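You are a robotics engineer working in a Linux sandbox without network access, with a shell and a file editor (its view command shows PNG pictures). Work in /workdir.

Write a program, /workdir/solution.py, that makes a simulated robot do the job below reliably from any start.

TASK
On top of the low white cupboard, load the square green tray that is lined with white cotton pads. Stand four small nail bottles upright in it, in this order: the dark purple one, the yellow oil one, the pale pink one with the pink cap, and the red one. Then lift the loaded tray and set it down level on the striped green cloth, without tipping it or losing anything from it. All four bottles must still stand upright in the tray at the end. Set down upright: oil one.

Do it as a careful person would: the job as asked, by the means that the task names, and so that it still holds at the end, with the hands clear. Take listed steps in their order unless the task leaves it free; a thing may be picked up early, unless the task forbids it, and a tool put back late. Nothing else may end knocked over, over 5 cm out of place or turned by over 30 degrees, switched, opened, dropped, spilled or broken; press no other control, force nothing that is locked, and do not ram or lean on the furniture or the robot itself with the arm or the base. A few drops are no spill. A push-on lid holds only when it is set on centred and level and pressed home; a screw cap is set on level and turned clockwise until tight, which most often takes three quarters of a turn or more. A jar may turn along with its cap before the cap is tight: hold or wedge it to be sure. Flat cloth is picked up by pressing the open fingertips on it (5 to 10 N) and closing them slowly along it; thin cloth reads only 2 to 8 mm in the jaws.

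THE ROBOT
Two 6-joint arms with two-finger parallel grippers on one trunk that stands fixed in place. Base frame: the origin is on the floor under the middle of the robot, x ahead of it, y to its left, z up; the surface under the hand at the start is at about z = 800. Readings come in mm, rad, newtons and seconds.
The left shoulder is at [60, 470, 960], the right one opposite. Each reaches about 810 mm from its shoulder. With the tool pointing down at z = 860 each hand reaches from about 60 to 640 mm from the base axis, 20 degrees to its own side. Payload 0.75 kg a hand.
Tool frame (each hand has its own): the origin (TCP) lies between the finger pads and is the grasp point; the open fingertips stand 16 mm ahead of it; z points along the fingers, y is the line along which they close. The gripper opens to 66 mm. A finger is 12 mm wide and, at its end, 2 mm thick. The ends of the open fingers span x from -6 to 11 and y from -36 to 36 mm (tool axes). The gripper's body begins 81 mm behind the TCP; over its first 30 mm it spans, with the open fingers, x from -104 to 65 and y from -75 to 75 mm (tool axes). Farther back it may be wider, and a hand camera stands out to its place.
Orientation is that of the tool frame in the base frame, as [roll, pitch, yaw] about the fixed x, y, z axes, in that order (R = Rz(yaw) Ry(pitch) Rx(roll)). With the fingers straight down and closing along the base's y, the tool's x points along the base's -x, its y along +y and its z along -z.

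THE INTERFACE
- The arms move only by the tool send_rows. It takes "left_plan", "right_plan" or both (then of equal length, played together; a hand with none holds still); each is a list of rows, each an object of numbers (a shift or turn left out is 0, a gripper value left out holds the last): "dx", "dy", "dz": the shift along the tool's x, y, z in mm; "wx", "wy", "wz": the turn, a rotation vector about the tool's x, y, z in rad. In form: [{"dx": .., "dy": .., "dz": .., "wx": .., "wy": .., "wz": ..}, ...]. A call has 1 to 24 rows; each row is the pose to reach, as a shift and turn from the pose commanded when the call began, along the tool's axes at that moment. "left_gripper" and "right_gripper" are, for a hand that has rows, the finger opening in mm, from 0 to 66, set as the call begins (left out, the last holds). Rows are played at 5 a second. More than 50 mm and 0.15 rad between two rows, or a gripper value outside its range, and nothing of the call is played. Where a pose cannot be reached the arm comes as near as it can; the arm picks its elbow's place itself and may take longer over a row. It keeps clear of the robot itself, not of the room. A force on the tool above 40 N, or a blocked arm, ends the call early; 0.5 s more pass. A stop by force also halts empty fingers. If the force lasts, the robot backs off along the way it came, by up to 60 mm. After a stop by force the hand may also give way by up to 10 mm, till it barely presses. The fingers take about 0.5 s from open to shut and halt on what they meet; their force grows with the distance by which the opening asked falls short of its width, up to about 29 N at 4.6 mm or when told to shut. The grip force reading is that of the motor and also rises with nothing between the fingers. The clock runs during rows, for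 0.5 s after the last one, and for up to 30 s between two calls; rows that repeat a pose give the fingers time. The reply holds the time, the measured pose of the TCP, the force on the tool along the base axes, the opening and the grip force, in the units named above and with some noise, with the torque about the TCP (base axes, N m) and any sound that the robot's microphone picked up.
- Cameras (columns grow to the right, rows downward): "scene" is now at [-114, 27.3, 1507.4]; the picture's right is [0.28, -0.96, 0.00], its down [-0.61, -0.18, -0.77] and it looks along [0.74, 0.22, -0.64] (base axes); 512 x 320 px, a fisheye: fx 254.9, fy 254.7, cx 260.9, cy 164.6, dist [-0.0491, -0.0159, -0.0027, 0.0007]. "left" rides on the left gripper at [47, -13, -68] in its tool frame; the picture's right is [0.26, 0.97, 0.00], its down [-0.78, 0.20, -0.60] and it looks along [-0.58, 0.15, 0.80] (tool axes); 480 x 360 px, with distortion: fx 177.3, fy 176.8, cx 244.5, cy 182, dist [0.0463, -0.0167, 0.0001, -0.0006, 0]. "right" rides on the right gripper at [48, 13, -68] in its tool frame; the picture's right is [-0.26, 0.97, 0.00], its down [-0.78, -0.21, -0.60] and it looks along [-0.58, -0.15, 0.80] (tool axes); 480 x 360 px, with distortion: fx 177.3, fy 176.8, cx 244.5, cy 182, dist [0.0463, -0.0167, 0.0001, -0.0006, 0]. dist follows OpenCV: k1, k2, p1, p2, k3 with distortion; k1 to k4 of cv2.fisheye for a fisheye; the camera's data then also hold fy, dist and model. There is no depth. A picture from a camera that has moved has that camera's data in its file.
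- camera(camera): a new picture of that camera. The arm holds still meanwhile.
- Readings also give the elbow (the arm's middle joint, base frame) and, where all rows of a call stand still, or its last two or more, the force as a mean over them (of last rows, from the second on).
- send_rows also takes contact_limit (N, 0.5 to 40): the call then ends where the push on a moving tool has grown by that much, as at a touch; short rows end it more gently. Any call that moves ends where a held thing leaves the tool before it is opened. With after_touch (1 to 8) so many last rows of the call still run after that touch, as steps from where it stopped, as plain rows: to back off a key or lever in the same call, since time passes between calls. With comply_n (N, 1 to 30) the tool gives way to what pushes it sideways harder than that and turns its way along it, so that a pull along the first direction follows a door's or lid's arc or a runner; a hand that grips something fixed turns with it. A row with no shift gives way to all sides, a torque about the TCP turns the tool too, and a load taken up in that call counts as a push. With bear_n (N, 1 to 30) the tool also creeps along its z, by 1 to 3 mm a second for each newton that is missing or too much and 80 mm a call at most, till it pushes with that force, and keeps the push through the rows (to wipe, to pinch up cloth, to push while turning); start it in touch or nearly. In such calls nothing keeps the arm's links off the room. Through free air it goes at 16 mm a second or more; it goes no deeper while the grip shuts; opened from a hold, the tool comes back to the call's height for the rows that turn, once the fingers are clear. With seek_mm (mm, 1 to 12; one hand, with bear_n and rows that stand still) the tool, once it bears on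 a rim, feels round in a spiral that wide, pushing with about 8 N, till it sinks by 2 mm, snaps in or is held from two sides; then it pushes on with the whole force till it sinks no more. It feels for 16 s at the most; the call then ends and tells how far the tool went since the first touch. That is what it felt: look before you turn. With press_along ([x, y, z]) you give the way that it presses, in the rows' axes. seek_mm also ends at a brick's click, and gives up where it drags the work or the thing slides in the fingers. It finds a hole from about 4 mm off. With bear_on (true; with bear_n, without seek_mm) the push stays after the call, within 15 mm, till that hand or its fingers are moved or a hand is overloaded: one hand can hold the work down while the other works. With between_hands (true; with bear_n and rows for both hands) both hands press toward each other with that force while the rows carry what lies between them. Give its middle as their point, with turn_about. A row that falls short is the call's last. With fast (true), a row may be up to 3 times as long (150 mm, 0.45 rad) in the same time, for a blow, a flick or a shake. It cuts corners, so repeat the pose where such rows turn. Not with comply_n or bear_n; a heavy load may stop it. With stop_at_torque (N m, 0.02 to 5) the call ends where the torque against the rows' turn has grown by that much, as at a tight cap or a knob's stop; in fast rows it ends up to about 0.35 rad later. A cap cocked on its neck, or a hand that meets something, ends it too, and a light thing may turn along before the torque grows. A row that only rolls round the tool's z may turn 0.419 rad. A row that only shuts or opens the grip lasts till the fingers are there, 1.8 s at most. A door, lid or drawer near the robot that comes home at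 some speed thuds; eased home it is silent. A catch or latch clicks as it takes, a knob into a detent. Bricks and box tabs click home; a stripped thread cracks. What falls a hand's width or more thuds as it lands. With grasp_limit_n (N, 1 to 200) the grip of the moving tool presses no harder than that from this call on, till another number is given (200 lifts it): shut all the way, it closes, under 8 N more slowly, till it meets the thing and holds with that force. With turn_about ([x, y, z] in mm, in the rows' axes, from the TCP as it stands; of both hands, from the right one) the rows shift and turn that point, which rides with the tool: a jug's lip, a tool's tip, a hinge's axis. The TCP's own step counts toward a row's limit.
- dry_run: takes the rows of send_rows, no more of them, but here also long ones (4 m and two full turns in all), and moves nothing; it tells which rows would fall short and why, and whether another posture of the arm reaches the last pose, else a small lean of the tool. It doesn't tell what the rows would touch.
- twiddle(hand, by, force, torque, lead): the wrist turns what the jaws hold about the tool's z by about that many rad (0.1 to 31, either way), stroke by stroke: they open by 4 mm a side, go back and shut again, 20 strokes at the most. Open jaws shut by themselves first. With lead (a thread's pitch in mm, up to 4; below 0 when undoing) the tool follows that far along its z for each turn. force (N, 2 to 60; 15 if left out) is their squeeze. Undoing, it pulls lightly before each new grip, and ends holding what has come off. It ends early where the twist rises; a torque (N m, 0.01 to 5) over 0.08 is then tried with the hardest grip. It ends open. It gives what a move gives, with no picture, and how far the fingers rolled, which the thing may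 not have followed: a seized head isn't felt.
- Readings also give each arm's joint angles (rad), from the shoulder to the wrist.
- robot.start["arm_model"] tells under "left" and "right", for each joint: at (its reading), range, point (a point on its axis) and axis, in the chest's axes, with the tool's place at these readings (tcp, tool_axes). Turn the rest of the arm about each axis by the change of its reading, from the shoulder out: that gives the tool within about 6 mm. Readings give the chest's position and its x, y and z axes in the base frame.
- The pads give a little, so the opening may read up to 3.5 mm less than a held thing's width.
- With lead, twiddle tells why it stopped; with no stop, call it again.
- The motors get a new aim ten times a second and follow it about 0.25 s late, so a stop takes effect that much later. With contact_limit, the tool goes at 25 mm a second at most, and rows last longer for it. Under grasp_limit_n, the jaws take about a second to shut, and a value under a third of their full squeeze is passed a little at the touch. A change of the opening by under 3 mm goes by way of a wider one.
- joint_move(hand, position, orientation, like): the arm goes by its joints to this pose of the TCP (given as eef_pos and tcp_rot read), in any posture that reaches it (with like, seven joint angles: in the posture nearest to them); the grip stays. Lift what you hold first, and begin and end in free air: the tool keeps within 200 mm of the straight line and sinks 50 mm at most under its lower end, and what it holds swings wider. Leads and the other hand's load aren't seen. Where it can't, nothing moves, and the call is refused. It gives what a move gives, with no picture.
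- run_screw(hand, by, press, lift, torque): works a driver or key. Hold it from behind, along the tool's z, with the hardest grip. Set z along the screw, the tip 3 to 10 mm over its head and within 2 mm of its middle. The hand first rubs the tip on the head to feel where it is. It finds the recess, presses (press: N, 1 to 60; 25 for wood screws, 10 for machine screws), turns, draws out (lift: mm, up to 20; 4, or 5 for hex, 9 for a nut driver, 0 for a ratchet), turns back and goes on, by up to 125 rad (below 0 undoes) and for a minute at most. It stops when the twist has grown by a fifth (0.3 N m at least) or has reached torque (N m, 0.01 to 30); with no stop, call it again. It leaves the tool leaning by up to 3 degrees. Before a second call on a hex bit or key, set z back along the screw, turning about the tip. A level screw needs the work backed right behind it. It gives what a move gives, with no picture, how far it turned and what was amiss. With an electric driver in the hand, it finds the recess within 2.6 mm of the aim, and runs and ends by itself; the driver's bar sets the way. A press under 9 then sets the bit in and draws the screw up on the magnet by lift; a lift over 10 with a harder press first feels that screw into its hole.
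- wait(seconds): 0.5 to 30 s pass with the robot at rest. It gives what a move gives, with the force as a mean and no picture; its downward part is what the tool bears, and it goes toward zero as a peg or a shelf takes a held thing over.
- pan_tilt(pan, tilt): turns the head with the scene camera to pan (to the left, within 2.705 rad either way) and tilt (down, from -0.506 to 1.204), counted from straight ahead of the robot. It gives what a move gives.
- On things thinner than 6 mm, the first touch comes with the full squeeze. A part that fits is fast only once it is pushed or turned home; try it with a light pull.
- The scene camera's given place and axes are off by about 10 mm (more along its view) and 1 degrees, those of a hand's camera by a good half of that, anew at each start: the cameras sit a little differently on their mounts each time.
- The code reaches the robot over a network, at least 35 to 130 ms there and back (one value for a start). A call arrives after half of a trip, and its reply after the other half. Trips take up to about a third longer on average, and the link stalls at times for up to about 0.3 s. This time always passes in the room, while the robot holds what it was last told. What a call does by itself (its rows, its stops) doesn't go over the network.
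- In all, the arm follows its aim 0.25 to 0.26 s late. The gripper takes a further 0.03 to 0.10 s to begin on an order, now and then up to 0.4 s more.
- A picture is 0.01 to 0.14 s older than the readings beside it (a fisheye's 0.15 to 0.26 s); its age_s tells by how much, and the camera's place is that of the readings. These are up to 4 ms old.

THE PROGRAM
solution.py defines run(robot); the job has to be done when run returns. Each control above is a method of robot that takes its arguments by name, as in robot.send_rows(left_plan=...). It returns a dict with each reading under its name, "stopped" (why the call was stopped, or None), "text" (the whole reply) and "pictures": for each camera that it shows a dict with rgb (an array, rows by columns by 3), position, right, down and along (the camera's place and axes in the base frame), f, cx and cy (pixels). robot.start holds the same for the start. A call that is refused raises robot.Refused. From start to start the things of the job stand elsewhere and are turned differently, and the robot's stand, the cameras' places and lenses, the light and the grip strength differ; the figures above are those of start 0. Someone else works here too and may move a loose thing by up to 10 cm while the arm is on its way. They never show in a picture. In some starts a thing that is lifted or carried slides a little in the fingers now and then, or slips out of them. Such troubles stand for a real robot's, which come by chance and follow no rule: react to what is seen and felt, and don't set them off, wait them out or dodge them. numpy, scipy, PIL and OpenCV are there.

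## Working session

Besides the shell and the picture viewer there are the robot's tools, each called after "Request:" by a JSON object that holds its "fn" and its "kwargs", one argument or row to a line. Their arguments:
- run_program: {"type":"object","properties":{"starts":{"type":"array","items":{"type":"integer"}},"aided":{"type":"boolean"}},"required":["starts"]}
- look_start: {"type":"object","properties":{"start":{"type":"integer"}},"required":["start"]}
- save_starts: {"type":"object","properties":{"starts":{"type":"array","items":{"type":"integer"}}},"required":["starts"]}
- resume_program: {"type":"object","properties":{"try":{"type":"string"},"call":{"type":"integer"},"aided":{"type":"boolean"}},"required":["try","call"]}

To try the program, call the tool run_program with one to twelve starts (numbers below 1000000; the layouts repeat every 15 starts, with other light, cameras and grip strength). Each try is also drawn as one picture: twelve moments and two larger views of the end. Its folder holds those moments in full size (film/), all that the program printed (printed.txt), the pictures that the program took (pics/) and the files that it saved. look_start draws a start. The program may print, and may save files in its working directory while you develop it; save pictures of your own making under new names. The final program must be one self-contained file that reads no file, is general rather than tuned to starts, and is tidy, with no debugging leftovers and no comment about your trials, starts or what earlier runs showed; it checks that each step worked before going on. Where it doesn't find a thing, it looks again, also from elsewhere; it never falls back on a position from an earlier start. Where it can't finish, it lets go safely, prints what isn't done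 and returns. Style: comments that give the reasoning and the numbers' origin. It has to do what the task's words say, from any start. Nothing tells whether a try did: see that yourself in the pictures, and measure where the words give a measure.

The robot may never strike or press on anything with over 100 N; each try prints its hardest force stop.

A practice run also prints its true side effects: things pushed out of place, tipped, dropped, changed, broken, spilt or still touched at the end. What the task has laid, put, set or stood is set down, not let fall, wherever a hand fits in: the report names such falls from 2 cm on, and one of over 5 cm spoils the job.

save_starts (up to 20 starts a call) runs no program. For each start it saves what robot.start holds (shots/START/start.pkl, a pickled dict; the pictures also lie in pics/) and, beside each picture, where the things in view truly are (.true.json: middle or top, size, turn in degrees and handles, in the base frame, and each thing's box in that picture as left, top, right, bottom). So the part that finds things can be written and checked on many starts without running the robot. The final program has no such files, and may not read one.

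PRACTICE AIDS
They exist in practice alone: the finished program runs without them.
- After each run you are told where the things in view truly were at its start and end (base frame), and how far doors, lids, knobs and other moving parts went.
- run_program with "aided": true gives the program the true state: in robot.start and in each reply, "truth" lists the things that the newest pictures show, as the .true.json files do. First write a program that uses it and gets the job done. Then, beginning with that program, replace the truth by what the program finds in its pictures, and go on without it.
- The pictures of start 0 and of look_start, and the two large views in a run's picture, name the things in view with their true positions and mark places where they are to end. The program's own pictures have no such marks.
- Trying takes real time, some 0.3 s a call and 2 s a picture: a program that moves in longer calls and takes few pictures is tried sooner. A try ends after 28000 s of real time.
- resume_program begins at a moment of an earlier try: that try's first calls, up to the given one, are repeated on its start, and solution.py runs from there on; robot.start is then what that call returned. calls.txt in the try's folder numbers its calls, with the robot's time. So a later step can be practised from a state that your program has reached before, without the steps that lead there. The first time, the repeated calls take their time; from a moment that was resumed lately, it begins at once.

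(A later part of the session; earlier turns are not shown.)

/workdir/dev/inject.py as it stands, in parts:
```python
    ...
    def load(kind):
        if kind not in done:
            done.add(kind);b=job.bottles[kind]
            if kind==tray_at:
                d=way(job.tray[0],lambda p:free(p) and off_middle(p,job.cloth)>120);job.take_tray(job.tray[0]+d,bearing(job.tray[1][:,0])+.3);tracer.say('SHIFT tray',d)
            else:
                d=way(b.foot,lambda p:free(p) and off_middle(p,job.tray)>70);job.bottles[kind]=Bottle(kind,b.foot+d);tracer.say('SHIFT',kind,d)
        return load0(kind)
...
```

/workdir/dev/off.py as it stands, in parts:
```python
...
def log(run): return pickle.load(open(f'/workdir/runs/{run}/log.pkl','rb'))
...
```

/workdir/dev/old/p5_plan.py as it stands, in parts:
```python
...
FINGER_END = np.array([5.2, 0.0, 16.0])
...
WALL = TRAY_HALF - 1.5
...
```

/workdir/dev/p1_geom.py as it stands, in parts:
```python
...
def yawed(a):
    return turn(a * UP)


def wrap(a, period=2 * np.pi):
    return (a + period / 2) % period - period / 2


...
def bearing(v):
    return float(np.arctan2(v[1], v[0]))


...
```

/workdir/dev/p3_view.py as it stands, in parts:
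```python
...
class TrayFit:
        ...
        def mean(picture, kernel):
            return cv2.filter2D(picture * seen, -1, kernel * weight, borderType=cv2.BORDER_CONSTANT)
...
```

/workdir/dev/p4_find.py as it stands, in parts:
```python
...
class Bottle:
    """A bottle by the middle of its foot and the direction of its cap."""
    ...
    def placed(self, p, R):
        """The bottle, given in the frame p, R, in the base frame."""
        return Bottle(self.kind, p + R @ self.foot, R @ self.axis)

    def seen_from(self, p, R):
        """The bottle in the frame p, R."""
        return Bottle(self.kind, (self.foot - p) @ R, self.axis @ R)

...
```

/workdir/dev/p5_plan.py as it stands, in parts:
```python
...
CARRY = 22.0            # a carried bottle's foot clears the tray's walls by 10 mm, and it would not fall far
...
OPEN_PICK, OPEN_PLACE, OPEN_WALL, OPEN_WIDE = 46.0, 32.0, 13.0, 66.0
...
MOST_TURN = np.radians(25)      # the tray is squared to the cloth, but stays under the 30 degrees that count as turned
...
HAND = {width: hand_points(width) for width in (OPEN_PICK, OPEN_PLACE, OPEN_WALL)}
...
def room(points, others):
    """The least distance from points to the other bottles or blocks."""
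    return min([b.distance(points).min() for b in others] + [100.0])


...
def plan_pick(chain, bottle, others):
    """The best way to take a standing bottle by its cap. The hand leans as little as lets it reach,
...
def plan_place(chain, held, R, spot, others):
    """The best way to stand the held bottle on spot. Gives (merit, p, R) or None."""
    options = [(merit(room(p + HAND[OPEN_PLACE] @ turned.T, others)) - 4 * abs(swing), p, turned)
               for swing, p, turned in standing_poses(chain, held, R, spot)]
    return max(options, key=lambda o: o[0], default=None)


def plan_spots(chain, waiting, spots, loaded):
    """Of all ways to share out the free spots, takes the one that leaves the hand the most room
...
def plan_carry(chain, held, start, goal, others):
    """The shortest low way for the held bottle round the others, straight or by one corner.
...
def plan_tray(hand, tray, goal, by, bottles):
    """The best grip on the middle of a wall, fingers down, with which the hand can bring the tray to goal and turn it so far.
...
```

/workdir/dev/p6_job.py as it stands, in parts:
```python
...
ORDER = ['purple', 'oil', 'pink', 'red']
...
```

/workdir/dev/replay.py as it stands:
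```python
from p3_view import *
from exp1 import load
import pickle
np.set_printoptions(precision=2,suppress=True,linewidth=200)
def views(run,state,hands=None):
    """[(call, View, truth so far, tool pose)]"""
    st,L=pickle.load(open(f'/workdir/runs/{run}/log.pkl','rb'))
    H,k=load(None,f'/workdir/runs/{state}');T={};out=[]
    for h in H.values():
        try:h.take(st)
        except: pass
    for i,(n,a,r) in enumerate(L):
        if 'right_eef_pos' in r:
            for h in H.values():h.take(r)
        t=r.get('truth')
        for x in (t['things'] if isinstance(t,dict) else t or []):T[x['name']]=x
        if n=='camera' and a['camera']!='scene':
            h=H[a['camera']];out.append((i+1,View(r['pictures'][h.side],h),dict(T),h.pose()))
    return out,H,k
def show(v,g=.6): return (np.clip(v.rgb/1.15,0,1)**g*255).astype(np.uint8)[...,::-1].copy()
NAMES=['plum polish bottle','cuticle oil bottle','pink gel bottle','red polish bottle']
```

```bash
cd /workdir/dev; for s in 24 25 28; do echo == $s; grep -E "SHIFT|MISHAP|STOP|RESULT|load |survey|get_ready" ../runs/037_start$s/trace.txt | cut -c1-200; done; echo == 26; cut -c1-200 ../runs/037_start26/trace.txt | grep -v in_hand
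```

```text
== 24
43 79s get_ready z 798.7 tray (2.7,4.9,0.0) cloth (7.0,5.0,0.0) (8.0,7.6,-0.8) (7.6,9.8,0.3) (1.1,7.4,0.1) (1.5,11.3,-1.3) (-1.5,-0.5,0.3,5.0,-1.5,2.8)
SHIFT tray (-43.4,44.1,0.0)
67 137s load purple in tray (-30.3,35.0,1.1) err (4.4,3.7,-0.9) true (325.0,-44.0,802.0) tilt 0 yaw -69.0 tray (4.7,4.2,0.0) true (364.0,-69.0,800.0) tilt 0 yaw -74.0
SHIFT oil (-71.7,31.5,0.0)
93 175s load oil in tray (-38.2,-15.4,0.9) err (3.9,3.7,-1.1) true (332.0,-95.0,802.0) tilt 0 yaw -81.0 tray (3.8,3.8,0.0) true (364.0,-69.0,800.0) tilt 0 yaw -74.0
SHIFT pink (-17.2,-96.4,0.0)
117 213s load pink in tray (39.4,-14.6,1.9) err (3.0,3.8,-0.1) true (407.0,-73.0,802.0) tilt 0 yaw -95.0 tray (4.0,2.3,0.0) true (364.0,-69.0,800.0) tilt 0 yaw -74.0
SHIFT red (77.2,-32.1,0.0)
136 load MISHAP the tray is not under the red bottle
152 273s survey tray (2.6,4.9,0.0) cloth (4.0,8.0,0.0) (2.9,5.4,-1.2) (3.1,5.3,-1.5) (3.5,7.0,-0.4) (0.0,6.8,-2.0) 3 [] [] true (364.0,-69.0,800.0) tilt 0 yaw -74.0
172 311s load red in tray (32.3,37.9,0.7) err (3.8,5.7,-1.3) true (385.0,-25.0,802.0) tilt 0 yaw -69.0 tray (5.3,3.9,0.0) true (364.0,-69.0,800.0) tilt 0 yaw -74.0
179 324s survey tray (2.7,4.7,0.0) cloth (4.0,8.0,0.0) (2.9,4.3,-1.1) (3.6,4.5,-1.7) (4.1,6.3,-0.3) (5.4,7.0,-0.6) 4 [] [] true (364.0,-69.0,800.0) tilt 0 yaw -74.0
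SHIFT loaded tray (-6.3,-99.1,0.0)
185 take_wall MISHAP the tray is not under the hand
205 381s survey tray (3.8,4.5,0.0) cloth (4.0,8.0,0.0) (3.0,6.2,-1.3) (3.1,6.0,-1.7) (2.4,9.0,-0.7) (3.5,8.8,0.4) 4 [] [] true (364.0,-69.0,800.0) tilt 0 yaw -74.0
212 394s survey tray (2.7,5.0,0.0) cloth (4.0,8.0,0.0) (2.7,4.8,-0.9) (4.1,4.5,-1.8) (3.4,6.1,-0.5) (4.9,6.8,-1.0) 4 [] [] true (364.0,-69.0,800.0) tilt 0 yaw -74.0
SHIFT cloth (0.0,78.1,0.0)
249 465s survey tray (4.1,2.9,0.0) cloth (4.0,5.0,0.0) (2.9,4.4,-1.9) (4.5,3.7,-1.5) (4.4,5.1,-0.8) (5.8,7.8,-1.1) 4 [] [] true (377.0,-216.0,805.0) tilt 3 yaw -92.0
256 478s survey tray (4.0,2.5,0.0) cloth (4.0,5.0,0.0) (3.0,4.7,-2.2) (4.5,3.4,-1.9) (4.1,4.6,-1.0) (5.4,7.2,-1.4) 4 [] [] true (377.0,-216.0,805.0) tilt 3 yaw -92.0
290 544s survey tray (3.4,3.8,0.0) cloth (3.0,8.0,0.0) (3.1,4.0,-1.9) (3.8,4.4,-1.3) (5.3,6.1,0.0) (5.3,6.7,-2.2) 4 [] [] true (375.0,-297.0,805.0) tilt 0 yaw -91.0
RESULT [] False
== 25
43 80s get_ready z 803.2 tray (4.1,-2.9,0.0) cloth (2.0,-3.0,0.0) (5.7,-4.1,-0.2) (8.4,-2.4,0.2) (6.6,-2.4,0.3) (6.2,0.7,-0.6) (-0.9,-0.5,-0.4,1.3,0.8,-1.2)
SHIFT tray (58.6,37.6,0.0)
63 132s load purple in tray (-14.4,38.2,1.5) err (3.0,-3.3,-0.5) true (394.0,-62.0,802.0) tilt 1 yaw -77.0 tray (3.5,-3.8,0.0) true (434.0,-56.0,800.0) tilt 0 yaw 168.0
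SHIFT oil (-30.1,79.3,0.0)
89 177s load oil in tray (37.1,33.2,1.5) err (3.9,-3.3,-0.5) true (411.0,-13.0,802.0) tilt 0 yaw -82.0 tray (5.3,-3.8,0.0) true (434.0,-56.0,800.0) tilt 0 yaw 168.0
SHIFT pink (-74.3,-52.5,0.0)
113 216s load pink in tray (-13.1,-38.9,2.9) err (2.0,-4.6,0.9) true (472.0,-76.0,802.0) tilt 0 yaw -99.0 tray (4.8,-3.4,0.0) true (434.0,-56.0,800.0) tilt 0 yaw 168.0
SHIFT red (90.9,7.8,0.0)
137 256s load red in tray (36.4,-33.2,1.4) err (3.2,-4.0,-0.6) true (476.0,-27.0,802.0) tilt 0 yaw -88.0 tray (5.0,-3.4,0.0) true (434.0,-56.0,800.0) tilt 0 yaw 168.0
144 269s survey tray (3.5,-3.1,0.0) cloth (5.0,0.0,0.0) (3.7,-2.2,-1.3) (4.8,-2.0,-1.0) (5.0,-2.7,-0.3) (5.9,-2.2,-0.6) 4 [] [] true (434.0,-56.0,800.0) tilt 0 yaw 168.0
SHIFT loaded tray (57.9,51.5,0.0)
144 take_wall MISHAP the right arm cannot reach [486. -71. 926.]
153 288s survey tray (3.1,-2.6,0.0) cloth (5.0,0.0,0.0) (4.2,-4.8,-0.6) (4.5,-2.0,-0.7) (3.8,-3.0,0.1) (4.8,-2.4,-0.9) 4 [] [] true (434.0,-56.0,800.0) tilt 0 yaw 168.0
160 302s survey tray (3.5,-3.0,0.0) cloth (5.0,0.0,0.0) (3.6,-2.3,-1.5) (5.3,-1.7,-1.1) (5.5,-2.7,-0.6) (5.8,-2.2,-0.7) 4 [] [] true (434.0,-56.0,800.0) tilt 0 yaw 168.0
SHIFT cloth (0.0,81.8,0.0)
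174 carry_tray MISHAP the right arm was stopped: stopped in row 11 (right hand): the held thing left the tool; the commanded pose is now the measured one
185 350s survey tray (4.0,-2.9,0.0) cloth (5.0,0.0,0.0) (3.0,-2.7,-1.5) (4.6,-2.1,-1.2) (4.8,-3.7,-0.8) (5.9,-2.1,-0.7) 4 [] [] true (433.0,-55.0,800.0) tilt 0 yaw 168.0
192 364s survey tray (4.1,-2.9,0.0) cloth (5.0,0.0,0.0) (2.8,-2.7,-1.5) (4.7,-2.0,-1.2) (5.4,-3.6,-0.9) (5.9,-2.1,-0.6) 4 [] [] true (433.0,-55.0,800.0) tilt 0 yaw 168.0
228 433s survey tray (0.9,-3.7,0.0) cloth (4.0,0.0,0.0) (1.1,-2.5,-1.6) (2.7,-2.0,-1.2) (3.4,-3.4,-0.3) (3.5,-2.4,-0.7) 4 [] [] true (427.0,-247.0,805.0) tilt 0 yaw 176.0
RESULT [] False
STOP 174 stopped in row 11 (right hand): the held thing left the tool; the commanded pose is now the measured one
== 28
44 85s get_ready z 802.0 tray (2.0,-2.5,0.0) cloth (1.0,-3.0,0.0) (3.1,-4.0,-2.0) (5.1,-3.1,-1.5) (3.8,-2.6,-1.0) (4.6,1.4,-1.2) (-0.7,-0.3,0.2,0.1,0.8,-1.2)
SHIFT purple (-64.2,-75.0,0.0)
66 136s load purple in tray (-14.8,-41.8,1.4) err (1.1,-3.8,-0.6) true (343.0,-66.0,802.0) tilt 1 yaw -76.0 tray (2.0,-2.7,0.0) true (356.0,-25.0,800.0) tilt 0 yaw -178.0
SHIFT oil (-38.5,80.4,0.0)
92 178s load oil in tray (37.1,-31.3,1.1) err (1.9,-4.0,-0.9) true (394.0,-55.0,802.0) tilt 0 yaw -87.0 tray (2.1,-3.6,0.0) true (356.0,-25.0,800.0) tilt 0 yaw -178.0
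SHIFT tray (6.4,-77.6,0.0)
114 212s load pink in tray (36.0,32.1,1.8) err (0.7,-4.9,-0.2) true (393.0,9.0,802.0) tilt 0 yaw -90.0 tray (2.4,-3.8,0.0) true (356.0,-25.0,800.0) tilt 0 yaw -178.0
SHIFT red (22.1,-66.7,0.0)
148 263s load red in tray (-14.6,41.5,1.2) err (2.7,-3.0,-0.8) true (340.0,16.0,802.0) tilt 0 yaw -94.0 tray (2.1,-3.1,0.0) true (356.0,-25.0,800.0) tilt 0 yaw -178.0
155 275s survey tray (1.7,-3.0,0.0) cloth (1.0,0.0,0.0) (1.8,-2.2,-1.4) (3.6,-2.6,-1.3) (2.7,-3.4,-1.1) (3.0,-2.1,-1.4) 4 [] [] true (356.0,-25.0,800.0) tilt 0 yaw -178.0
SHIFT loaded tray (6.4,75.3,0.0)
164 take_wall MISHAP the tray is not under the hand
175 320s survey tray (2.0,-2.1,0.0) cloth (1.0,0.0,0.0) (1.4,-2.7,-1.5) (4.0,-4.3,-1.5) (2.8,-3.7,-0.9) (3.3,-2.8,-1.0) 4 [] [] true (356.0,-25.0,800.0) tilt 0 yaw -178.0
182 334s survey tray (1.9,-3.1,0.0) cloth (1.0,0.0,0.0) (1.8,-3.1,-1.5) (3.8,-2.9,-1.4) (2.8,-3.8,-1.1) (3.4,-2.0,-1.3) 4 [] [] true (356.0,-25.0,800.0) tilt 0 yaw -178.0
SHIFT cloth (0.0,73.3,0.0)
225 416s survey tray (1.1,-3.2,0.0) cloth (1.0,-3.0,0.0) (-0.6,-3.2,-2.5) (1.7,-4.2,-1.4) (1.0,-4.1,-1.6) (1.2,-2.5,-2.0) 4 [] [] true (378.0,-175.0,805.0) tilt 1 yaw -180.0
232 428s survey tray (1.1,-3.4,0.0) cloth (1.0,-3.0,0.0) (-0.7,-3.2,-2.6) (1.6,-4.2,-1.7) (0.9,-3.9,-1.9) (1.2,-2.2,-2.4) 4 [] [] true (378.0,-175.0,805.0) tilt 1 yaw -180.0
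271 504s survey tray (-0.5,-2.9,0.0) cloth (0.0,0.0,0.0) (-0.7,-3.0,-2.5) (1.1,-3.7,-2.1) (-0.8,-4.3,-1.6) (0.5,-3.0,-2.1) 4 [] [] true (379.0,-253.0,805.0) tilt 0 yaw -180.0
RESULT [] False
== 26
43 79s get_ready z 805.6 tray (4.9,-5.3,0.0) cloth (2.0,-6.0,0.0) (6.2,-6.6,-0.5) (8.8,-5.7,-0.9) (8.1,-4.8,-1.3) (8.0,-2.4,-1.1) (-0.1,-0.7,0.1,-2.0,0.0,-2.7)
SHIFT purple (-55.8,-59.1,0.0)
57 110s pick purple tool (23.2,0.0,66.9) err (4.4,-8.3,0.1) tilt 0.3 true (545.0,-90.0,800.0) tilt 1 yaw -90.0 w 17.3
71 133s load purple in tray (-40.1,-14.0,0.9) err (4.6,-6.2,-1.1) true (397.0,-88.0,802.0) tilt 0 yaw -80.0 tray (6.0,-6.1,0.0) true (436.0,-75.0,800.0) tilt 0 yaw -1.0
SHIFT oil (-5.6,-92.4,0.0)
81 148s pick oil tool (39.8,0.0,58.9) err (5.5,-8.6,0.4) tilt 0.6 true (546.0,10.0,800.0) tilt 1 yaw -90.0 w 17.3
95 169s load oil in tray (39.7,-13.8,0.8) err (4.7,-6.1,-1.2) true (476.0,-90.0,802.0) tilt 0 yaw -93.0 tray (5.3,-6.3,0.0) true (436.0,-75.0,800.0) tilt 0 yaw -1.0
SHIFT tray (-31.5,63.3,0.0)
107 185s pick pink tool (48.6,0.0,55.6) err (6.2,-8.3,0.1) tilt 0.3 true (500.0,100.0,800.0) tilt 1 yaw -90.0 w 16.9
121 214s load pink in tray (31.7,36.6,2.3) err (3.2,-7.2,0.3) true (471.0,-38.0,802.0) tilt 0 yaw -126.0 tray (5.9,-6.2,0.0) true (436.0,-75.0,800.0) tilt 0 yaw -1.0
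SHIFT red (11.3,-95.4,0.0)
131 231s pick red tool (35.0,-0.0,60.7) err (7.7,-5.3,0.2) tilt 0.1 true (389.0,110.0,800.0) tilt 1 yaw -90.0 w 17.3
145 255s load red in tray (-30.3,36.4,0.8) err (6.4,-6.0,-1.2) true (406.0,-38.0,802.0) tilt 0 yaw -99.0 tray (5.9,-6.1,0.0) true (436.0,-75.0,800.0) tilt 0 yaw -1.0
152 267s survey tray (4.4,-5.5,0.0) cloth (2.0,-3.0,0.0) (4.7,-5.6,-1.3) (6.4,-5.3,-0.8) (6.5,-6.2,-1.1) (6.2,-5.2,-1.7) 4 [] [] true (436.0,-75.0,800.0) tilt 0 yaw -1.0
SHIFT loaded tray (-11.4,76.7,0.0)
158 take_wall MISHAP the tray is not under the hand
159 283s free_hand
167 296s survey tray (4.2,-5.6,0.0) cloth (5.0,-6.0,0.0) (4.6,-5.2,-1.4) (6.5,-5.5,-0.9) (6.3,-6.0,-0.9) (6.2,-5.3,-1.7) 4 [] [] true (436.0,-75.0,800.0) tilt 0 yaw -1.0
174 310s survey tray (4.3,-5.6,0.0) cloth (5.0,-6.0,0.0) (4.8,-5.5,-1.6) (6.5,-5.4,-1.1) (6.0,-5.9,-1.1) (6.5,-5.4,-1.8) 4 [] [] true (436.0,-75.0,800.0) tilt 0 yaw -1.0
SHIFT cloth (0.0,97.0,0.0)
190 339s take_wall tip (436.7,-142.2,5.6) 0.4 20.6 true (436.0,-73.0,800.0) tilt 0 yaw 0.0
192 check_pinch MISHAP the tray sags in the fingers
199 360s free_hand
209 376s survey tray (5.8,-6.1,5.0) cloth (5.0,-6.0,0.0) (5.4,-4.9,-1.6) (7.5,-6.2,-1.5) (6.7,-6.0,-1.1) (7.0,-6.0,-2.0) 4 [] [] true (434.0,-72.0,800.0) tilt 0 yaw 0.0
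216 392s survey tray (4.6,-5.7,0.0) cloth (5.0,-3.0,0.0) (5.2,-4.7,-2.2) (7.1,-5.5,-2.1) (7.0,-5.3,-1.9) (6.9,-5.0,-2.4) 4 [] [] true (434.0,-72.0,800.0) tilt 0 yaw 0.0
228 414s take_wall tip (437.8,-138.9,3.5) 0.7 21.1 true (434.0,-69.0,800.0) tilt 0 yaw 0.0
230 418s check_pinch tip (436.2,-139.8,38.2) 1.1 20.9 true (433.0,-70.0,830.0) tilt 4 yaw 0.0 [4, 7, 5, 6] sag 3.9
232 check_pinch MISHAP the tray sags in the fingers
239 438s free_hand
247 453s survey tray (4.1,-6.4,-3.0) cloth (4.0,-6.0,0.0) (4.8,-5.7,-2.3) (7.7,-5.2,-2.2) (7.0,-6.2,-1.6) (6.3,-5.9,-2.2) 4 [] [] true (429.0,-125.0,803.0) tilt 3 yaw -1.0
260 484s survey tray (4.4,-6.3,-3.0) cloth (4.0,-6.0,0.0) (5.1,-5.4,-2.1) (7.0,-4.9,-2.2) (6.8,-6.6,-1.3) (6.3,-5.8,-2.3) 4 [] [] true (429.0,-125.0,803.0) tilt 3 yaw -1.0
275 513s take_wall tip (432.5,-193.7,7.2) 0.7 20.8 true (429.0,-124.0,803.0) tilt 2 yaw -1.0
277 517s check_pinch tip (430.9,-194.3,42.1) 1.4 21.4 true (428.0,-125.0,833.0) tilt 6 yaw -1.0 [6, 6, 7, 7] sag 4.1
279 521s check_pinch tip (427.5,-257.4,41.7) 1.4 20.7 true (427.0,-188.0,834.0) tilt 5 yaw -2.0 [5, 5, 5, 6] sag 4.2
281 525s check_pinch tip (426.5,-320.0,41.6) 1.4 20.6 true (429.0,-251.0,835.0) tilt 5 yaw -4.0 [5, 5, 5, 6] sag 4.2
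300 564s survey tray (2.3,-5.7,0.0) cloth (1.0,-3.0,0.0) (2.9,-5.1,-2.5) (4.8,-6.1,-1.3) (3.2,-6.0,-1.6) (4.0,-5.5,-2.1) 4 [] [] true (426.0,-249.0,805.0) tilt 0 yaw -3.0
RESULT [] False
```

```bash
cd /workdir/dev && for d in ../runs/0{13,14,17,18,19,2[0-8],3}*; do [ -f $d/trace.txt ] && grep -qE "take_wall tip|pinch" $d/trace.txt && { echo "== $d"; grep -E "take_wall tip|check_pinch|sags|slipped" $d/trace.txt | cut -c1-130 | head -4; }; done 2>/dev/null | tail -70
cat > an50.py <<'E'
from off import *
run=sys.argv[1];a,b=map(int,sys.argv[2:4])
for i,(n,args,r) in enumerate(log(run)[1]):
    if a<=i+1<=b:
        t=r.get('truth');t={x['name']:x for x in (t['things'] if isinstance(t,dict) else t or [])}
        tr=t.get('cotton pad tray')
        print(i+1,n,r.get('clock'),r.get('right_eef_pos'),r.get('right_grip_width'),r.get('right_finger_force'),r.get('right_force'),tr and (tr['centre'],tr.get('tilt')),[ (t[tracer.N[k]]['centre'][1],t[tracer.N[k]]['tilt']) for k in ORDER if tracer.N[k] in t])
E
python3 an50.py 037_start26 186 199;  python3 an50.py 037_start26 226 240
```

```text
== ../runs/013_start2
== ../runs/013_start3
== ../runs/014_start10
== ../runs/014_start11
== ../runs/014_start4
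== ../runs/014_start6
== ../runs/014_start7
== ../runs/014_start8
== ../runs/014_start9
== ../runs/017_start12
== ../runs/017_start13
== ../runs/017_start16
== ../runs/017_start17
== ../runs/017_start19
== ../runs/017_start20
== ../runs/017_start21
== ../runs/018_start14
== ../runs/018_start15
== ../runs/018_start17
== ../runs/019_start15
== ../runs/023_start17
46 tray_in_hand MISHAP the tray sags in the fingers
== ../runs/028_start22
143 262s take_wall tip (435.2,-107.8,3.4) 0.4 22.7 true (479.0,-69.0,800.0) tilt 0 yaw 128.0
146 268s check_pinch tip (435.3,-107.8,37.0) 0.8 22.7 true (479.0,-68.0,832.0) tilt 1 yaw 128.0 [2, 1, 2, 1] sag 1.7
148 271s check_pinch tip (430.0,-158.9,32.9) 0.8 22.3 true (478.0,-125.0,829.0) tilt 1 yaw 122.0 [1, 1, 1, 1] sag 2.1
150 275s check_pinch tip (425.3,-210.7,32.2) 0.8 22.7 true (476.0,-182.0,828.0) tilt 1 yaw 116.0 [2, 1, 1, 1] sag 2.4
== ../runs/028_start23
160 280s take_wall tip (391.2,-82.1,3.0) 0.3 32.7 true (409.0,-21.0,800.0) tilt 0 yaw -110.0
163 286s check_pinch tip (392.2,-82.0,35.8) 0.4 32.6 true (411.0,-20.0,831.0) tilt 1 yaw -110.0 [2, 1, 2, 1] sag 2.0
165 289s check_pinch tip (403.0,-140.2,32.2) 0.4 32.7 true (416.0,-77.0,830.0) tilt 0 yaw -105.0 [1, 0, 1, 0] sag 2.1
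167 292s check_pinch tip (413.4,-200.1,32.9) 0.4 33.7 true (421.0,-135.0,831.0) tilt 1 yaw -100.0 [1, 1, 1, 1] sag 6.7
== ../runs/033_start10010
152 272s take_wall tip (405.6,-81.7,5.0) 0.3 32.7 true (433.0,-21.0,800.0) tilt 0 yaw -106.0
155 278s check_pinch tip (405.2,-82.6,33.6) 0.3 32.4 true (433.0,-22.0,829.0) tilt 0 yaw -107.0 [1, 0, 1, 0] sag 0.3
157 281s check_pinch tip (407.2,-140.6,32.2) 0.3 33.2 true (431.0,-79.0,829.0) tilt 1 yaw -103.0 [1, 1, 1, 1] sag 0.7
159 285s check_pinch tip (412.7,-198.1,32.6) 0.3 33.0 true (432.0,-135.0,829.0) tilt 1 yaw -99.0 [1, 1, 1, 1] sag 0.7
== ../runs/033_start9009
157 283s take_wall tip (390.6,-125.7,2.6) 0.4 31.4 true (364.0,-66.0,800.0) tilt 0 yaw -73.0
159 287s check_pinch tip (390.1,-125.9,32.4) 0.6 31.5 true (364.0,-66.0,828.0) tilt 1 yaw -74.0 [1, 2, 1, 1] sag 1.2
161 290s check_pinch tip (388.6,-183.5,31.9) 0.6 30.9 true (367.0,-122.0,829.0) tilt 0 yaw -78.0 [0, 0, 0, 1] sag 1.1
163 294s check_pinch tip (387.5,-242.7,31.6) 0.6 31.0 true (371.0,-181.0,830.0) tilt 0 yaw -82.0 [0, 0, 0, 1] sag 1.1
== ../runs/036_start10010
429 1243s take_wall tip (401.5,-77.6,4.7) 0.3 33.0 true (433.0,-18.0,800.0) tilt 0 yaw -112.0
431 1247s check_pinch tip (398.9,-79.6,36.6) 0.3 33.2 true (430.0,-20.0,831.0) tilt 1 yaw -112.0 [1, 1, 1, 1] sag 0.1
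433 1250s check_pinch tip (402.2,-139.6,34.0) 0.3 33.3 true (427.0,-78.0,829.0) tilt 0 yaw -106.0 [0, 0, 0, 0] sag 0.1
435 1254s check_pinch tip (409.7,-197.1,36.6) 0.3 32.8 true (429.0,-135.0,832.0) tilt 1 yaw -101.0 [1, 1, 0, 0] sag 0.1
== ../runs/037_start24
224 417s take_wall tip (382.9,-125.5,4.6) 0.2 33.0 true (364.0,-67.0,800.0) tilt 0 yaw -74.0
226 421s check_pinch tip (382.3,-125.5,40.1) 0.4 33.5 true (364.0,-67.0,835.0) tilt 1 yaw -74.0 [1, 1, 1, 1] sag 0.0
228 424s check_pinch tip (380.1,-177.3,40.7) 0.4 33.0 true (368.0,-117.0,837.0) tilt 1 yaw -80.0 [1, 0, 1, 1] sag 0.0
230 427s check_pinch tip (380.2,-228.9,40.3) 0.4 32.9 true (374.0,-168.0,836.0) tilt 1 yaw -86.0 [1, 0, 1, 1] sag 0.2
== ../runs/037_start25
173 327s take_wall tip (424.0,-119.6,5.4) 0.5 32.9 true (434.0,-54.0,800.0) tilt 0 yaw 168.0
205 388s take_wall tip (425.1,-118.3,4.3) 0.5 33.1 true (434.0,-53.0,800.0) tilt 0 yaw 168.0
207 392s check_pinch tip (424.0,-118.8,37.5) 0.5 32.6 true (433.0,-54.0,832.0) tilt 1 yaw 168.0 [1, 1, 1, 1] sag 0.5
209 396s check_pinch tip (423.9,-185.3,35.9) 0.5 32.7 true (431.0,-120.0,832.0) tilt 0 yaw 171.0 [0, 0, 0, 0] sag 2.5
== ../runs/037_start26
190 339s take_wall tip (436.7,-142.2,5.6) 0.4 20.6 true (436.0,-73.0,800.0) tilt 0 yaw 0.0
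192 check_pinch MISHAP the tray sags in the fingers
228 414s take_wall tip (437.8,-138.9,3.5) 0.7 21.1 true (434.0,-69.0,800.0) tilt 0 yaw 0.0
230 418s check_pinch tip (436.2,-139.8,38.2) 1.1 20.9 true (433.0,-70.0,830.0) tilt 4 yaw 0.0 [4, 7, 5, 6] sag 3.9
== ../runs/037_start28
199 366s take_wall tip (296.2,-32.5,3.3) 0.4 33.4 true (359.0,-24.0,800.0) tilt 0 yaw -179.0
201 370s check_pinch tip (295.8,-35.5,38.7) 0.4 33.3 true (358.0,-27.0,835.0) tilt 1 yaw -179.0 [1, 1, 1, 1] sag 0.9
203 374s check_pinch tip (302.0,-84.5,38.2) 0.4 32.5 true (365.0,-76.0,836.0) tilt 0 yaw -179.0 [0, 0, 0, 0] sag 0.9
205 377s check_pinch tip (308.0,-134.1,38.6) 0.4 32.6 true (372.0,-126.0,836.0) tilt 0 yaw -179.0 [0, 0, 0, 0] sag 0.9
186 send_rows 333.7 [436.4, -138.8, 827.1] 13.0 0.0 [12.0, 8.8, -0.3] ([436.0, -75.0, 806.0], 0) [(-88.0, 0), (-90.0, 0), (-38.0, 0), (-38.0, 0)]
187 send_rows 334.9 [436.1, -139.0, 826.6] 6.1 0.0 [11.7, 8.9, -0.6] ([436.0, -75.0, 806.0], 0) [(-88.0, 0), (-90.0, 0), (-38.0, 0), (-38.0, 0)]
188 send_rows 337.1 [436.9, -137.9, 821.7] 6.1 0.1 [-10.2, -8.1, -1.8] ([436.0, -75.0, 806.0], 0) [(-88.0, 0), (-90.0, 0), (-38.0, 0), (-38.0, 0)]
189 send_rows 338.9 [436.9, -137.7, 821.9] 0.4 20.6 [-2.5, -2.9, -0.1] ([436.0, -73.0, 806.0], 0) [(-87.0, 0), (-89.0, 0), (-37.0, 0), (-37.0, 0)]
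190 camera None None None None None ([436.0, -73.0, 806.0], 0) [(-87.0, 0), (-89.0, 0), (-37.0, 0), (-37.0, 0)]
191 send_rows 342.8 [435.9, -137.2, 858.3] 2.2 20.4 [-3.9, -3.4, -5.8] ([435.0, -75.0, 824.0], 16) [(-57.0, 16), (-63.0, 19), (-23.0, 17), (-22.0, 20)]
192 camera None None None None None ([435.0, -75.0, 824.0], 16) [(-57.0, 16), (-63.0, 19), (-23.0, 17), (-22.0, 20)]
193 send_rows 346.1 [435.4, -137.6, 829.9] 0.7 21.0 [11.5, 9.2, -0.8] ([434.0, -72.0, 810.0], 3) [(-57.0, 3), (-64.0, 5), (-25.0, 3), (-22.0, 6)]
194 send_rows 348.5 [435.6, -137.8, 822.3] 0.7 21.1 [14.1, 10.2, 2.6] ([434.0, -72.0, 806.0], 0) [(-58.0, 0), (-64.0, 2), (-26.0, 0), (-23.0, 4)]
195 send_rows 349.9 [435.5, -137.6, 822.4] 5.0 0.0 [-0.3, 0.1, -1.7] ([434.0, -72.0, 806.0], 0) [(-58.0, 0), (-64.0, 2), (-26.0, 0), (-23.0, 4)]
196 send_rows 352.1 [434.8, -136.7, 828.7] 5.0 0.1 [11.6, 10.4, -1.1] ([434.0, -72.0, 806.0], 0) [(-58.0, 0), (-64.0, 2), (-26.0, 0), (-23.0, 4)]
197 send_rows 353.3 [434.4, -136.8, 828.5] 8.3 0.0 [3.3, 2.6, -3.5] ([434.0, -72.0, 806.0], 0) [(-58.0, 0), (-64.0, 2), (-26.0, 0), (-23.0, 4)]
198 send_rows 355.7 [434.4, -136.9, 846.9] 8.3 0.0 [11.9, 9.8, 0.1] ([434.0, -72.0, 806.0], 0) [(-58.0, 0), (-64.0, 2), (-26.0, 0), (-23.0, 4)]
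199 send_rows 359.9 [436.3, -136.0, 933.7] 8.3 0.1 [-6.4, -6.6, -5.8] ([434.0, -72.0, 806.0], 0) [(-58.0, 0), (-64.0, 2), (-26.0, 0), (-23.0, 4)]
226 send_rows 412.6 [437.9, -134.7, 819.6] 6.1 0.1 [-2.7, -2.0, 0.0] ([434.0, -71.0, 806.0], 0) [(-58.0, 0), (-64.0, 2), (-25.0, 0), (-23.0, 1)]
227 send_rows 414.4 [438.0, -134.5, 819.7] 0.7 21.1 [-4.5, -2.9, -0.1] ([434.0, -69.0, 806.0], 0) [(-58.0, 0), (-63.0, 2), (-24.0, 0), (-23.0, 1)]
228 camera None None None None None ([434.0, -69.0, 806.0], 0) [(-58.0, 0), (-63.0, 2), (-24.0, 0), (-23.0, 1)]
229 send_rows 418.3 [436.6, -134.9, 854.5] 1.1 20.9 [0.1, -0.2, -3.6] ([433.0, -70.0, 836.0], 4) [(-57.0, 4), (-63.0, 7), (-23.0, 5), (-22.0, 6)]
230 camera None None None None None ([433.0, -70.0, 836.0], 4) [(-57.0, 4), (-63.0, 7), (-23.0, 5), (-22.0, 6)]
231 send_rows 421.8 [432.9, -194.3, 853.8] 2.9 20.8 [4.6, 3.8, -5.0] ([431.0, -132.0, 823.0], 15) [(-115.0, 15), (-110.0, 15), (-80.0, 16), (-78.0, 19)]
232 camera None None None None None ([431.0, -132.0, 823.0], 15) [(-115.0, 15), (-110.0, 15), (-80.0, 16), (-78.0, 19)]
233 send_rows 424.7 [431.7, -193.9, 833.0] 1.4 21.3 [0.0, 0.7, -5.3] ([429.0, -129.0, 813.0], 5) [(-115.0, 5), (-110.0, 5), (-80.0, 6), (-78.0, 9)]
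234 send_rows 427.1 [431.7, -191.7, 824.0] 0.7 21.3 [4.7, 4.7, 0.3] ([429.0, -126.0, 810.0], 0) [(-114.0, 0), (-109.0, 0), (-78.0, 1), (-79.0, 3)]
235 send_rows 428.5 [432.2, -192.0, 824.1] 5.4 0.9 [10.1, 7.3, 1.0] ([429.0, -125.0, 809.0], 2) [(-112.0, 2), (-107.0, 2), (-77.0, 3), (-77.0, 4)]
236 send_rows 430.7 [431.6, -190.4, 832.0] 5.4 0.0 [3.4, 2.3, -0.9] ([429.0, -125.0, 809.0], 3) [(-111.0, 3), (-107.0, 3), (-76.0, 3), (-76.0, 4)]
237 send_rows 431.9 [431.8, -190.5, 832.1] 8.6 0.1 [0.6, 1.0, 0.0] ([429.0, -125.0, 809.0], 3) [(-111.0, 3), (-107.0, 3), (-76.0, 3), (-76.0, 4)]
238 send_rows 434.2 [430.9, -190.9, 851.6] 8.6 0.0 [3.4, 0.8, -0.2] ([429.0, -125.0, 809.0], 3) [(-111.0, 3), (-107.0, 3), (-76.0, 3), (-76.0, 4)]
239 send_rows 438.2 [431.5, -190.8, 935.2] 8.6 0.1 [0.4, -1.1, -2.2] ([429.0, -125.0, 809.0], 3) [(-111.0, 3), (-107.0, 3), (-76.0, 3), (-76.0, 4)]
240 send_rows 440.2 [431.5, -190.6, 935.5] 8.6 0.0 [0.6, -0.1, -1.0] ([429.0, -125.0, 809.0], 3) [(-111.0, 3), (-107.0, 3), (-76.0, 3), (-76.0, 4)]
```

```bash
cd /workdir/runs && ls 029_start2002; head -c 1500 029_start2002/calls.txt; echo; cd ../dev; cat > an51.py <<'E'
import pickle,glob,re,numpy as np
seen={}
for f in sorted(glob.glob('/workdir/runs/0*/log.pkl')):
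    s=int(re.search(r'start(\d+)',f)[1])
    if s in seen or int(f.split('/')[3][:3])<12:continue
    try:L=pickle.load(open(f,'rb'))[1]
    except Exception as e:continue
    R=[r for n,a,r in L if 'right_finger_force' in r]
    b=[r['right_finger_force'] for r in R if 14<r['right_grip_width']<19 and r['right_finger_force']>5]
    w=[(r['right_finger_force'],r['right_grip_width']) for r in R if r['right_grip_width']<3 and r['right_finger_force']>5]
    if b:seen[s]=1;print(s,'bottle %.1f'%np.median(b),'wall',w[-6:],flush=True)
E
timeout 550 python3 an51.py
```

```text
calls.txt
film
film.png
pics
printed.txt
solution.py
1 5.4 s send_rows
2 7.4 s send_rows
3 8.8 s send_rows
4 8.8 s camera
5 10.7 s send_rows
6 10.8 s camera
7 12.3 s send_rows
8 12.4 s camera
9 13.8 s send_rows
10 13.9 s camera
11 14.1 s camera
12 18.5 s send_rows
13 18.6 s camera
14 21.1 s send_rows
15 21.2 s camera
16 24.6 s send_rows
17 24.6 s camera
18 30.1 s send_rows
19 31.5 s send_rows
20 31.6 s camera
21 37.0 s send_rows
22 38.8 s send_rows
23 38.9 s camera
24 44.3 s send_rows
25 45.5 s send_rows
26 45.6 s camera
27 45.7 s camera
28 50.7 s send_rows
29 50.8 s camera
30 54.2 s send_rows
31 54.3 s camera
32 57.1 s send_rows
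33 57.2 s camera
34 61.0 s send_rows
35 61.1 s camera
36 64.7 s send_rows
37 64.8 s camera
38 70.2 s send_rows
39 71.6 s send_rows
40 71.7 s camera
41 75.5 s send_rows
42 75.6 s camera
43 78.0 s send_rows
44 96.2 s send_rows
45 96.3 s camera
46 99.3 s send_rows
47 99.4 s camera
48 101.0 s send_rows
49 103.6 s send_rows
50 105.4 s send_rows
51 105.5 s camera
52 105.7 s camera
53 108.5 s send_rows
54 111.0 s send_rows
55 113.3 s send_rows
56 115.7 s send_rows
57 115.8 s camera
58 116.0 s camera
59 118.0 s send_rows
60 120.6 s send_rows
61 122.4 s send_rows
62 125.0 s send_rows
63 125.1 s camera
64 128.2 s send_rows
65 128.2 s camera
66 131.1 s send_rows
67 131.1 s camera
68 132.8 s send_rows
69 135.4 s send_rows
70 135.4 s camera
71 135.7 s camera
72 138.4 s send_rows
73 141.0 s send_rows
74 141.1 s camera
75 141.3 s camera
76 143.3 s send_rows
77 145.7 s send_rows
78 147.8 s send_rows
79 150.6 s send_ro
1 bottle 32.9 wall [(31.6, 0.4), (31.4, 0.4), (31.8, 0.8), (31.7, 0.8), (31.4, 0.8), (30.5, 0.4)]
2 bottle 32.0 wall [(31.7, 0.4), (31.8, 0.4), (32.2, 0.4), (32.4, 0.4), (32.2, 0.4), (32.3, 0.4)]
3 bottle 30.6 wall [(29.2, 0.3), (29.1, 0.3), (30.2, 0.6), (30.2, 0.6), (30.7, 0.6), (29.3, 0.3)]
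10 bottle 33.0 wall [(32.3, 0.4), (33.0, 0.4), (32.5, 0.4), (32.8, 0.4), (33.0, 0.4), (32.0, 0.4)]
11 bottle 33.0 wall [(32.7, 0.5), (33.1, 0.5), (32.8, 0.5), (32.4, 0.5), (33.1, 0.5), (33.1, 0.2)]
4 bottle 33.2 wall [(32.9, 0.3), (32.8, 0.3), (33.1, 0.3), (33.1, 0.3), (32.8, 0.3), (32.9, 0.3)]
5 bottle 33.0 wall [(21.2, 0.0)]
6 bottle 32.0 wall [(30.7, 0.6), (30.6, 0.6), (30.5, 0.6), (30.8, 0.6), (30.6, 0.6), (29.7, 0.4)]
7 bottle 33.0 wall [(33.0, 0.4), (32.7, 0.4), (32.6, 0.4), (33.1, 0.4), (33.3, 0.4), (33.2, 0.2)]
8 bottle 33.0 wall [(32.9, 0.5), (32.8, 0.5), (33.3, 0.5), (33.2, 0.5), (32.7, 0.5), (32.3, 0.5)]
9 bottle 32.9 wall [(32.6, 0.2), (33.1, 0.4), (33.2, 0.4), (32.9, 0.4), (32.8, 0.4), (32.9, 0.4)]
12 bottle 27.0 wall [(26.7, 0.5), (26.7, 0.5), (27.1, 0.5), (27.4, 0.5), (26.8, 0.5), (27.0, 0.5)]
13 bottle 32.9 wall [(32.7, 0.6), (32.9, 0.6), (32.6, 0.5), (33.3, 0.5), (32.8, 0.5), (33.1, 0.3)]
15 bottle 22.8 wall []
16 bottle 32.9 wall [(31.6, 0.3), (32.2, 0.3), (32.2, 0.3), (32.0, 0.3), (32.3, 0.3), (32.6, 0.3)]
17 bottle 33.0 wall [(32.8, 0.4), (32.9, 0.4), (33.0, 0.4), (32.4, 0.4), (32.9, 0.4), (32.6, 0.4)]
19 bottle 33.0 wall [(32.8, 0.5), (33.2, 0.5), (33.3, 0.5), (33.0, 0.5), (32.9, 0.5), (33.2, 0.5)]
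20 bottle 26.9 wall [(26.9, 0.6), (27.1, 0.6), (26.8, 0.6), (27.1, 0.6), (26.7, 0.6), (27.1, 0.6)]
21 bottle 33.0 wall [(32.5, 0.5), (33.0, 0.5), (32.8, 0.5), (33.2, 0.5), (33.5, 0.5), (32.7, 0.5)]
14 bottle 28.9 wall [(28.6, 0.4), (28.7, 0.4), (29.2, 0.4), (28.7, 0.4), (28.7, 0.4), (29.0, 0.4)]
22 bottle 23.1 wall [(22.3, 0.8), (22.7, 0.8), (22.9, 0.8), (23.1, 0.8), (22.7, 0.8), (22.9, 0.4)]
23 bottle 33.1 wall [(32.7, 0.4), (33.7, 0.4), (33.5, 0.4), (33.4, 0.4), (33.1, 0.4), (32.8, 0.4)]
10010 bottle 33.0 wall [(33.0, 0.3), (32.4, 0.6), (33.0, 0.6), (33.3, 0.6), (33.2, 0.3), (33.1, 0.3)]
9009 bottle 30.9 wall [(30.9, 0.6), (31.0, 0.6), (31.0, 0.6), (31.3, 0.6), (31.3, 0.6), (31.0, 0.4)]
24 bottle 33.1 wall [(33.0, 0.2), (32.9, 0.4), (32.7, 0.4), (32.8, 0.4), (32.4, 0.4), (32.7, 0.4)]
25 bottle 32.9 wall [(32.6, 0.5), (32.7, 0.5), (32.9, 0.5), (32.7, 0.5), (33.3, 0.5), (33.1, 0.5)]
26 bottle 20.8 wall [(20.8, 0.7), (21.4, 1.4), (20.7, 1.4), (20.6, 1.4), (20.7, 1.4), (21.3, 0.7)]
28 bottle 33.1 wall [(33.4, 0.4), (33.4, 0.4), (33.4, 0.4), (33.1, 0.4), (32.7, 0.4), (32.7, 0.4)]
```

```bash
cd /workdir/dev && ls ../shots ../shots/0 ../shots/0/pics; python3 -c "
import json,glob
f=glob.glob('/workdir/shots/0/pics/*scene*.true.json')[0];t=json.load(open(f));print(type(t));T=t['things'] if isinstance(t,dict) else t
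print([x for x in T if x['name'] in('cotton pad tray','small terry cloth')])"; cat spy.py
```

```text
../shots:
0
1
10
11
12
13
14
2
3
4
5
6
7
8
9

../shots/0:
pics
start.pkl

../shots/0/pics:
000_left.json
000_left.png
000_left.true.json
000_right.json
000_right.png
000_right.true.json
000_scene.json
000_scene.png
000_scene.true.json
<class 'dict'>
[{'name': 'cotton pad tray', 'centre': [392.0, -63.0, 806.0], 'size': [130.0, 130.0, 12.0], 'yaw': -7.0, 'tilt': 0, 'foot_top_z': [800.0, 812.0], 'box': [303, 214, 350, 260]}, {'name': 'small terry cloth', 'centre': [427.0, -252.0, 803.0], 'corners': [[527.0, -155.0, 803.0], [328.0, -148.0, 803.0], [322.0, -346.0, 803.0], [521.0, -352.0, 803.0]], 'top_z': 804.0, 'own_corners': [[328.0, -148.0, 803.0], [322.0, -346.0, 803.0], [521.0, -352.0, 803.0], [527.0, -155.0, 803.0]], 'lies_open': 1.0, 'box': [348, 207, 411, 273]}]
import pickle,numpy as np
np.set_printoptions(precision=2,suppress=True,linewidth=200)
class Spy:
    """logs every call and reply"""
    def __init__(s,robot,hide=False):
        s._r=robot;s.log=[];s.Refused=robot.Refused;s.start=robot.start
        s.T={};s._t(robot.start)
    def _t(s,r):
        t=r.get('truth')
        if t:
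            for x in (t['things'] if isinstance(t,dict) else t): s.T[x['name']]=x
    def __getattr__(s,n):
        f=getattr(s._r,n)
        def g(**k):
            r=f(**k);s._t(r);s.log.append((n,k,r));return r
        return g
    def save(s,name='log.pkl'): pickle.dump((s.start,s.log),open(name,'wb'))
```

```bash
cd /workdir/dev && nproc && cat > an52.py <<'E'
"""planned clearances of tray layouts over the 15 layouts"""
from p6_job import *
import p5_plan,pickle,json,glob,types,sys
from multiprocessing import Pool
np.set_printoptions(precision=1,suppress=True,linewidth=200)
def scene(s):
    T={}
    for f in glob.glob(f'/workdir/shots/{s}/pics/*.true.json'):
        for x in json.load(open(f))['things']:T[x['name']]=x
    c=np.array(T['small terry cloth']['centre'])*[1,1,0]+800*UP;t=T['cotton pad tray']
    B=[Bottle(k,c+d) for k,d in zip(ORDER,([118,162,0],[118,262,0],[73,352,0],[-37,362,0]))]
    return Arm(types.SimpleNamespace(start=pickle.load(open(f'/workdir/shots/{s}/start.pkl','rb'))),'right'),(np.r_[t['centre'][:2],800],yawed(np.radians(t['yaw']))),c,B
def one(a):
    s,lay=a
    def ts(tray,wall,*_):
        out,along=SIDES[wall],np.cross(UP,SIDES[wall])
        return [tray[0]+tray[1]@((WALL-v)*out+k*u*along+TRAY_FLOOR*UP) for v,u in lay for k in(1,-1)]
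    p5_plan.tray_spots=ts
    hand,tray,c,B=scene(s);yaw=bearing(tray[1][:,0]);by=np.clip(wrap(np.radians(-2)-yaw,np.pi/2),-MOST_TURN,MOST_TURN)
    wall,p,R=plan_tray(hand,tray,c,by,[]);spots=ts(tray,wall);wr=room(p+HAND[OPEN_WALL]@R.T,[Bottle('',x) for x in spots])
    shift=(p+R@FINGER_END-tray[0])@np.cross(UP,tray[1]@SIDES[wall]);placed=[];out=[];hop=0
    for k,b in enumerate(B):
        spot=plan_spots(hand.chain,B[k:],spots,placed);spots=[x for x in spots if x is not spot];others=placed+B[k+1:]
        _,p,R=plan_pick(hand.chain,b,others);held=b.seen_from(p,R);_,p1,R1=plan_place(hand.chain,held,R,spot,others)
        out.append(room(p1+HAND[OPEN_PLACE]@R1.T,others))
        hop+=plan_carry(hand.chain,held,(p+CARRY*UP,R),(p1+20*UP,R1),others) is None
        placed.append(Bottle(b.kind,spot))
    return wr,shift,min(out),hop
if __name__=='__main__':
  for lay in eval(sys.argv[1]):
    with Pool() as P:r=np.array(P.map(one,[(s,lay) for s in range(15)]))
    print(lay,'moment',2*(lay[0][0]+lay[1][0]));print('  wall ',r[:,0]);print('  shift',r[:,1]);print('  place',r[:,2],'hops',r[:,3].sum(),flush=True)
E
time OMP_NUM_THREADS=1 python3 an52.py "[((99.5,32),(48.5,39)),((70,24),(30,42)),((58,22),(24,42)),((76,24),(32,42)),((80,25),(36,41)),((66,23),(25,42))]"
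```

```text
2
((99.5, 32), (48.5, 39)) moment 296.0
  wall  [8.2 8.2 8.2 8.2 8.2 8.2 8.2 8.2 8.2 8.2 8.2 8.2 8.2 8.2 8.2]
  shift [ 3. -3. -3.  3.  3. -3. -3.  3. -3. -3. -3. -3. -3.  3. -3.]
  place [12.1 12.5 11.6 12.5 11.5 12.2 12.8 16.3 12.  17.9 12.1 11.3 12.8 11.  12.3] hops 0.0
((70, 24), (30, 42)) moment 200
  wall  [4.9 4.9 4.9 4.9 4.9 4.9 4.9 4.9 4.9 4.9 4.9 4.9 4.9 4.9 4.9]
  shift [ 6. -6. -6.  6.  6. -6. -6.  6. -6. -6. -6. -6. -6.  6. -6.]
  place [13.4 13.9 11.8 11.5 12.1 12.9 12.2 12.3 11.9 11.8 13.4  9.4 11.5 12.9 11.8] hops 0.0
((58, 22), (24, 42)) moment 164
  wall  [6.7 6.4 6.7 6.7 6.7 6.4 6.4 6.7 6.4 6.7 6.4 6.7 6.7 6.7 6.7]
  shift [ 3. -6.  3.  3.  3. -6. -6.  3. -6.  3. -6.  3.  3.  3.  3.]
  place [10.  11.5 10.5 11.6 12.3 12.4 13.7 12.2 11.2 12.1 12.  10.2 11.9 11.6 12. ] hops 0.0
((76, 24), (32, 42)) moment 216
  wall  [4.7 4.7 4.7 4.7 4.7 4.7 4.7 4.7 4.7 4.7 4.7 4.7 4.7 4.7 4.7]
  shift [ 6. -6. -6.  6.  6. -6. -6.  6. -6. -6. -6. -6. -6.  6. -6.]
  place [12.4 12.2 11.2 11.5 10.5 11.3 11.  12.3 11.8 12.1 12.6 11.9 11.1 11.7 10. ] hops 0.0
((80, 25), (36, 41)) moment 232
  wall  [3.8 3.8 3.8 3.8 3.8 3.8 3.8 3.8 3.8 3.8 3.8 3.8 3.8 3.8 3.8]
  shift [ 3. -3. -3.  3.  3. -3. -3.  3. -3. -3. -3. -3. -3.  3. -3.]
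  place [12.4 11.1 11.1 13.3 11.2 11.4 11.6 12.8 12.2 12.5 11.4 10.9 12.5 11.8 12.2] hops 0.0
((66, 23), (25, 42)) moment 182
  wall  [6.2 6.4 6.4 6.2 6.2 6.4 6.4 6.2 6.4 6.2 6.4 6.2 6.2 6.2 6.2]
  shift [ 3. -6. -6.  3.  3. -6. -6.  3. -6.  3. -6.  3.  3.  3.  3.]
  place [11.4 11.   9.6 13.3 12.7 11.2 14.7 13.4 11.5 12.2 11.4 11.9 12.2 13.6 11. ] hops 1.0
real	0m40.390s
user	1m10.153s
sys	0m0.421s
```

```bash
cd /workdir/dev && cat > ../solution.py <<'X'
def run(robot):
    for _ in range(2):
        r=robot.send_rows(right_plan=[{'dx':0}]*5,right_gripper=0)
        print(r['right_finger_force'],r['right_grip_width'])
X
cat > an53.py <<'E'
import re,glob,numpy as np
from p1_geom import *
E=[]
for f in sorted(glob.glob('/workdir/runs/0[23]*/trace.txt')):
    for l in open(f):
        m=re.search(r'load (\w+) in tray \(([-\d.]+),([-\d.]+),.*?true \(([-\d.]+),([-\d.]+),.*?true \(([-\d.]+),([-\d.]+),[-\d.]+\) tilt \d+ yaw ([-\d.]+)',l)
        if m:
            a=list(map(float,m.groups()[1:]));d=np.array([a[2]-a[4],a[3]-a[5],0])@yawed(np.radians(a[6]))
            t=np.sort(np.abs(d[:2]));tg=np.array([15,39.]) if t[0]<24 else np.array([32,36.])
            E.append(t-tg)
            if np.abs(t-tg).max()>3:print(f[14:28],m[1],t.round(1),a[:2])
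E=np.array(E);print(len(E),E.std(0),E.mean(0),np.abs(E).max(0))
E
python3 an53.py
```

```text
033_start10010 pink [11.7 38.3] [-13.4, 39.4]
033_start10010 red [28.5 38.4] [37.7, 30.4]
033_start9009/ purple [28.4 35.2] [-29.9, 34.8]
036_start10010 purple [15.8 35.5] [-15.5, -35.9]
037_start25/tr pink [11.7 41.3] [-13.1, -38.9]
037_start25/tr red [35.1 37.1] [36.4, -33.2]
36 [1.64115903 1.39839711] [-0.8543196  0.4340965] [3.5998885  3.47705131]
```

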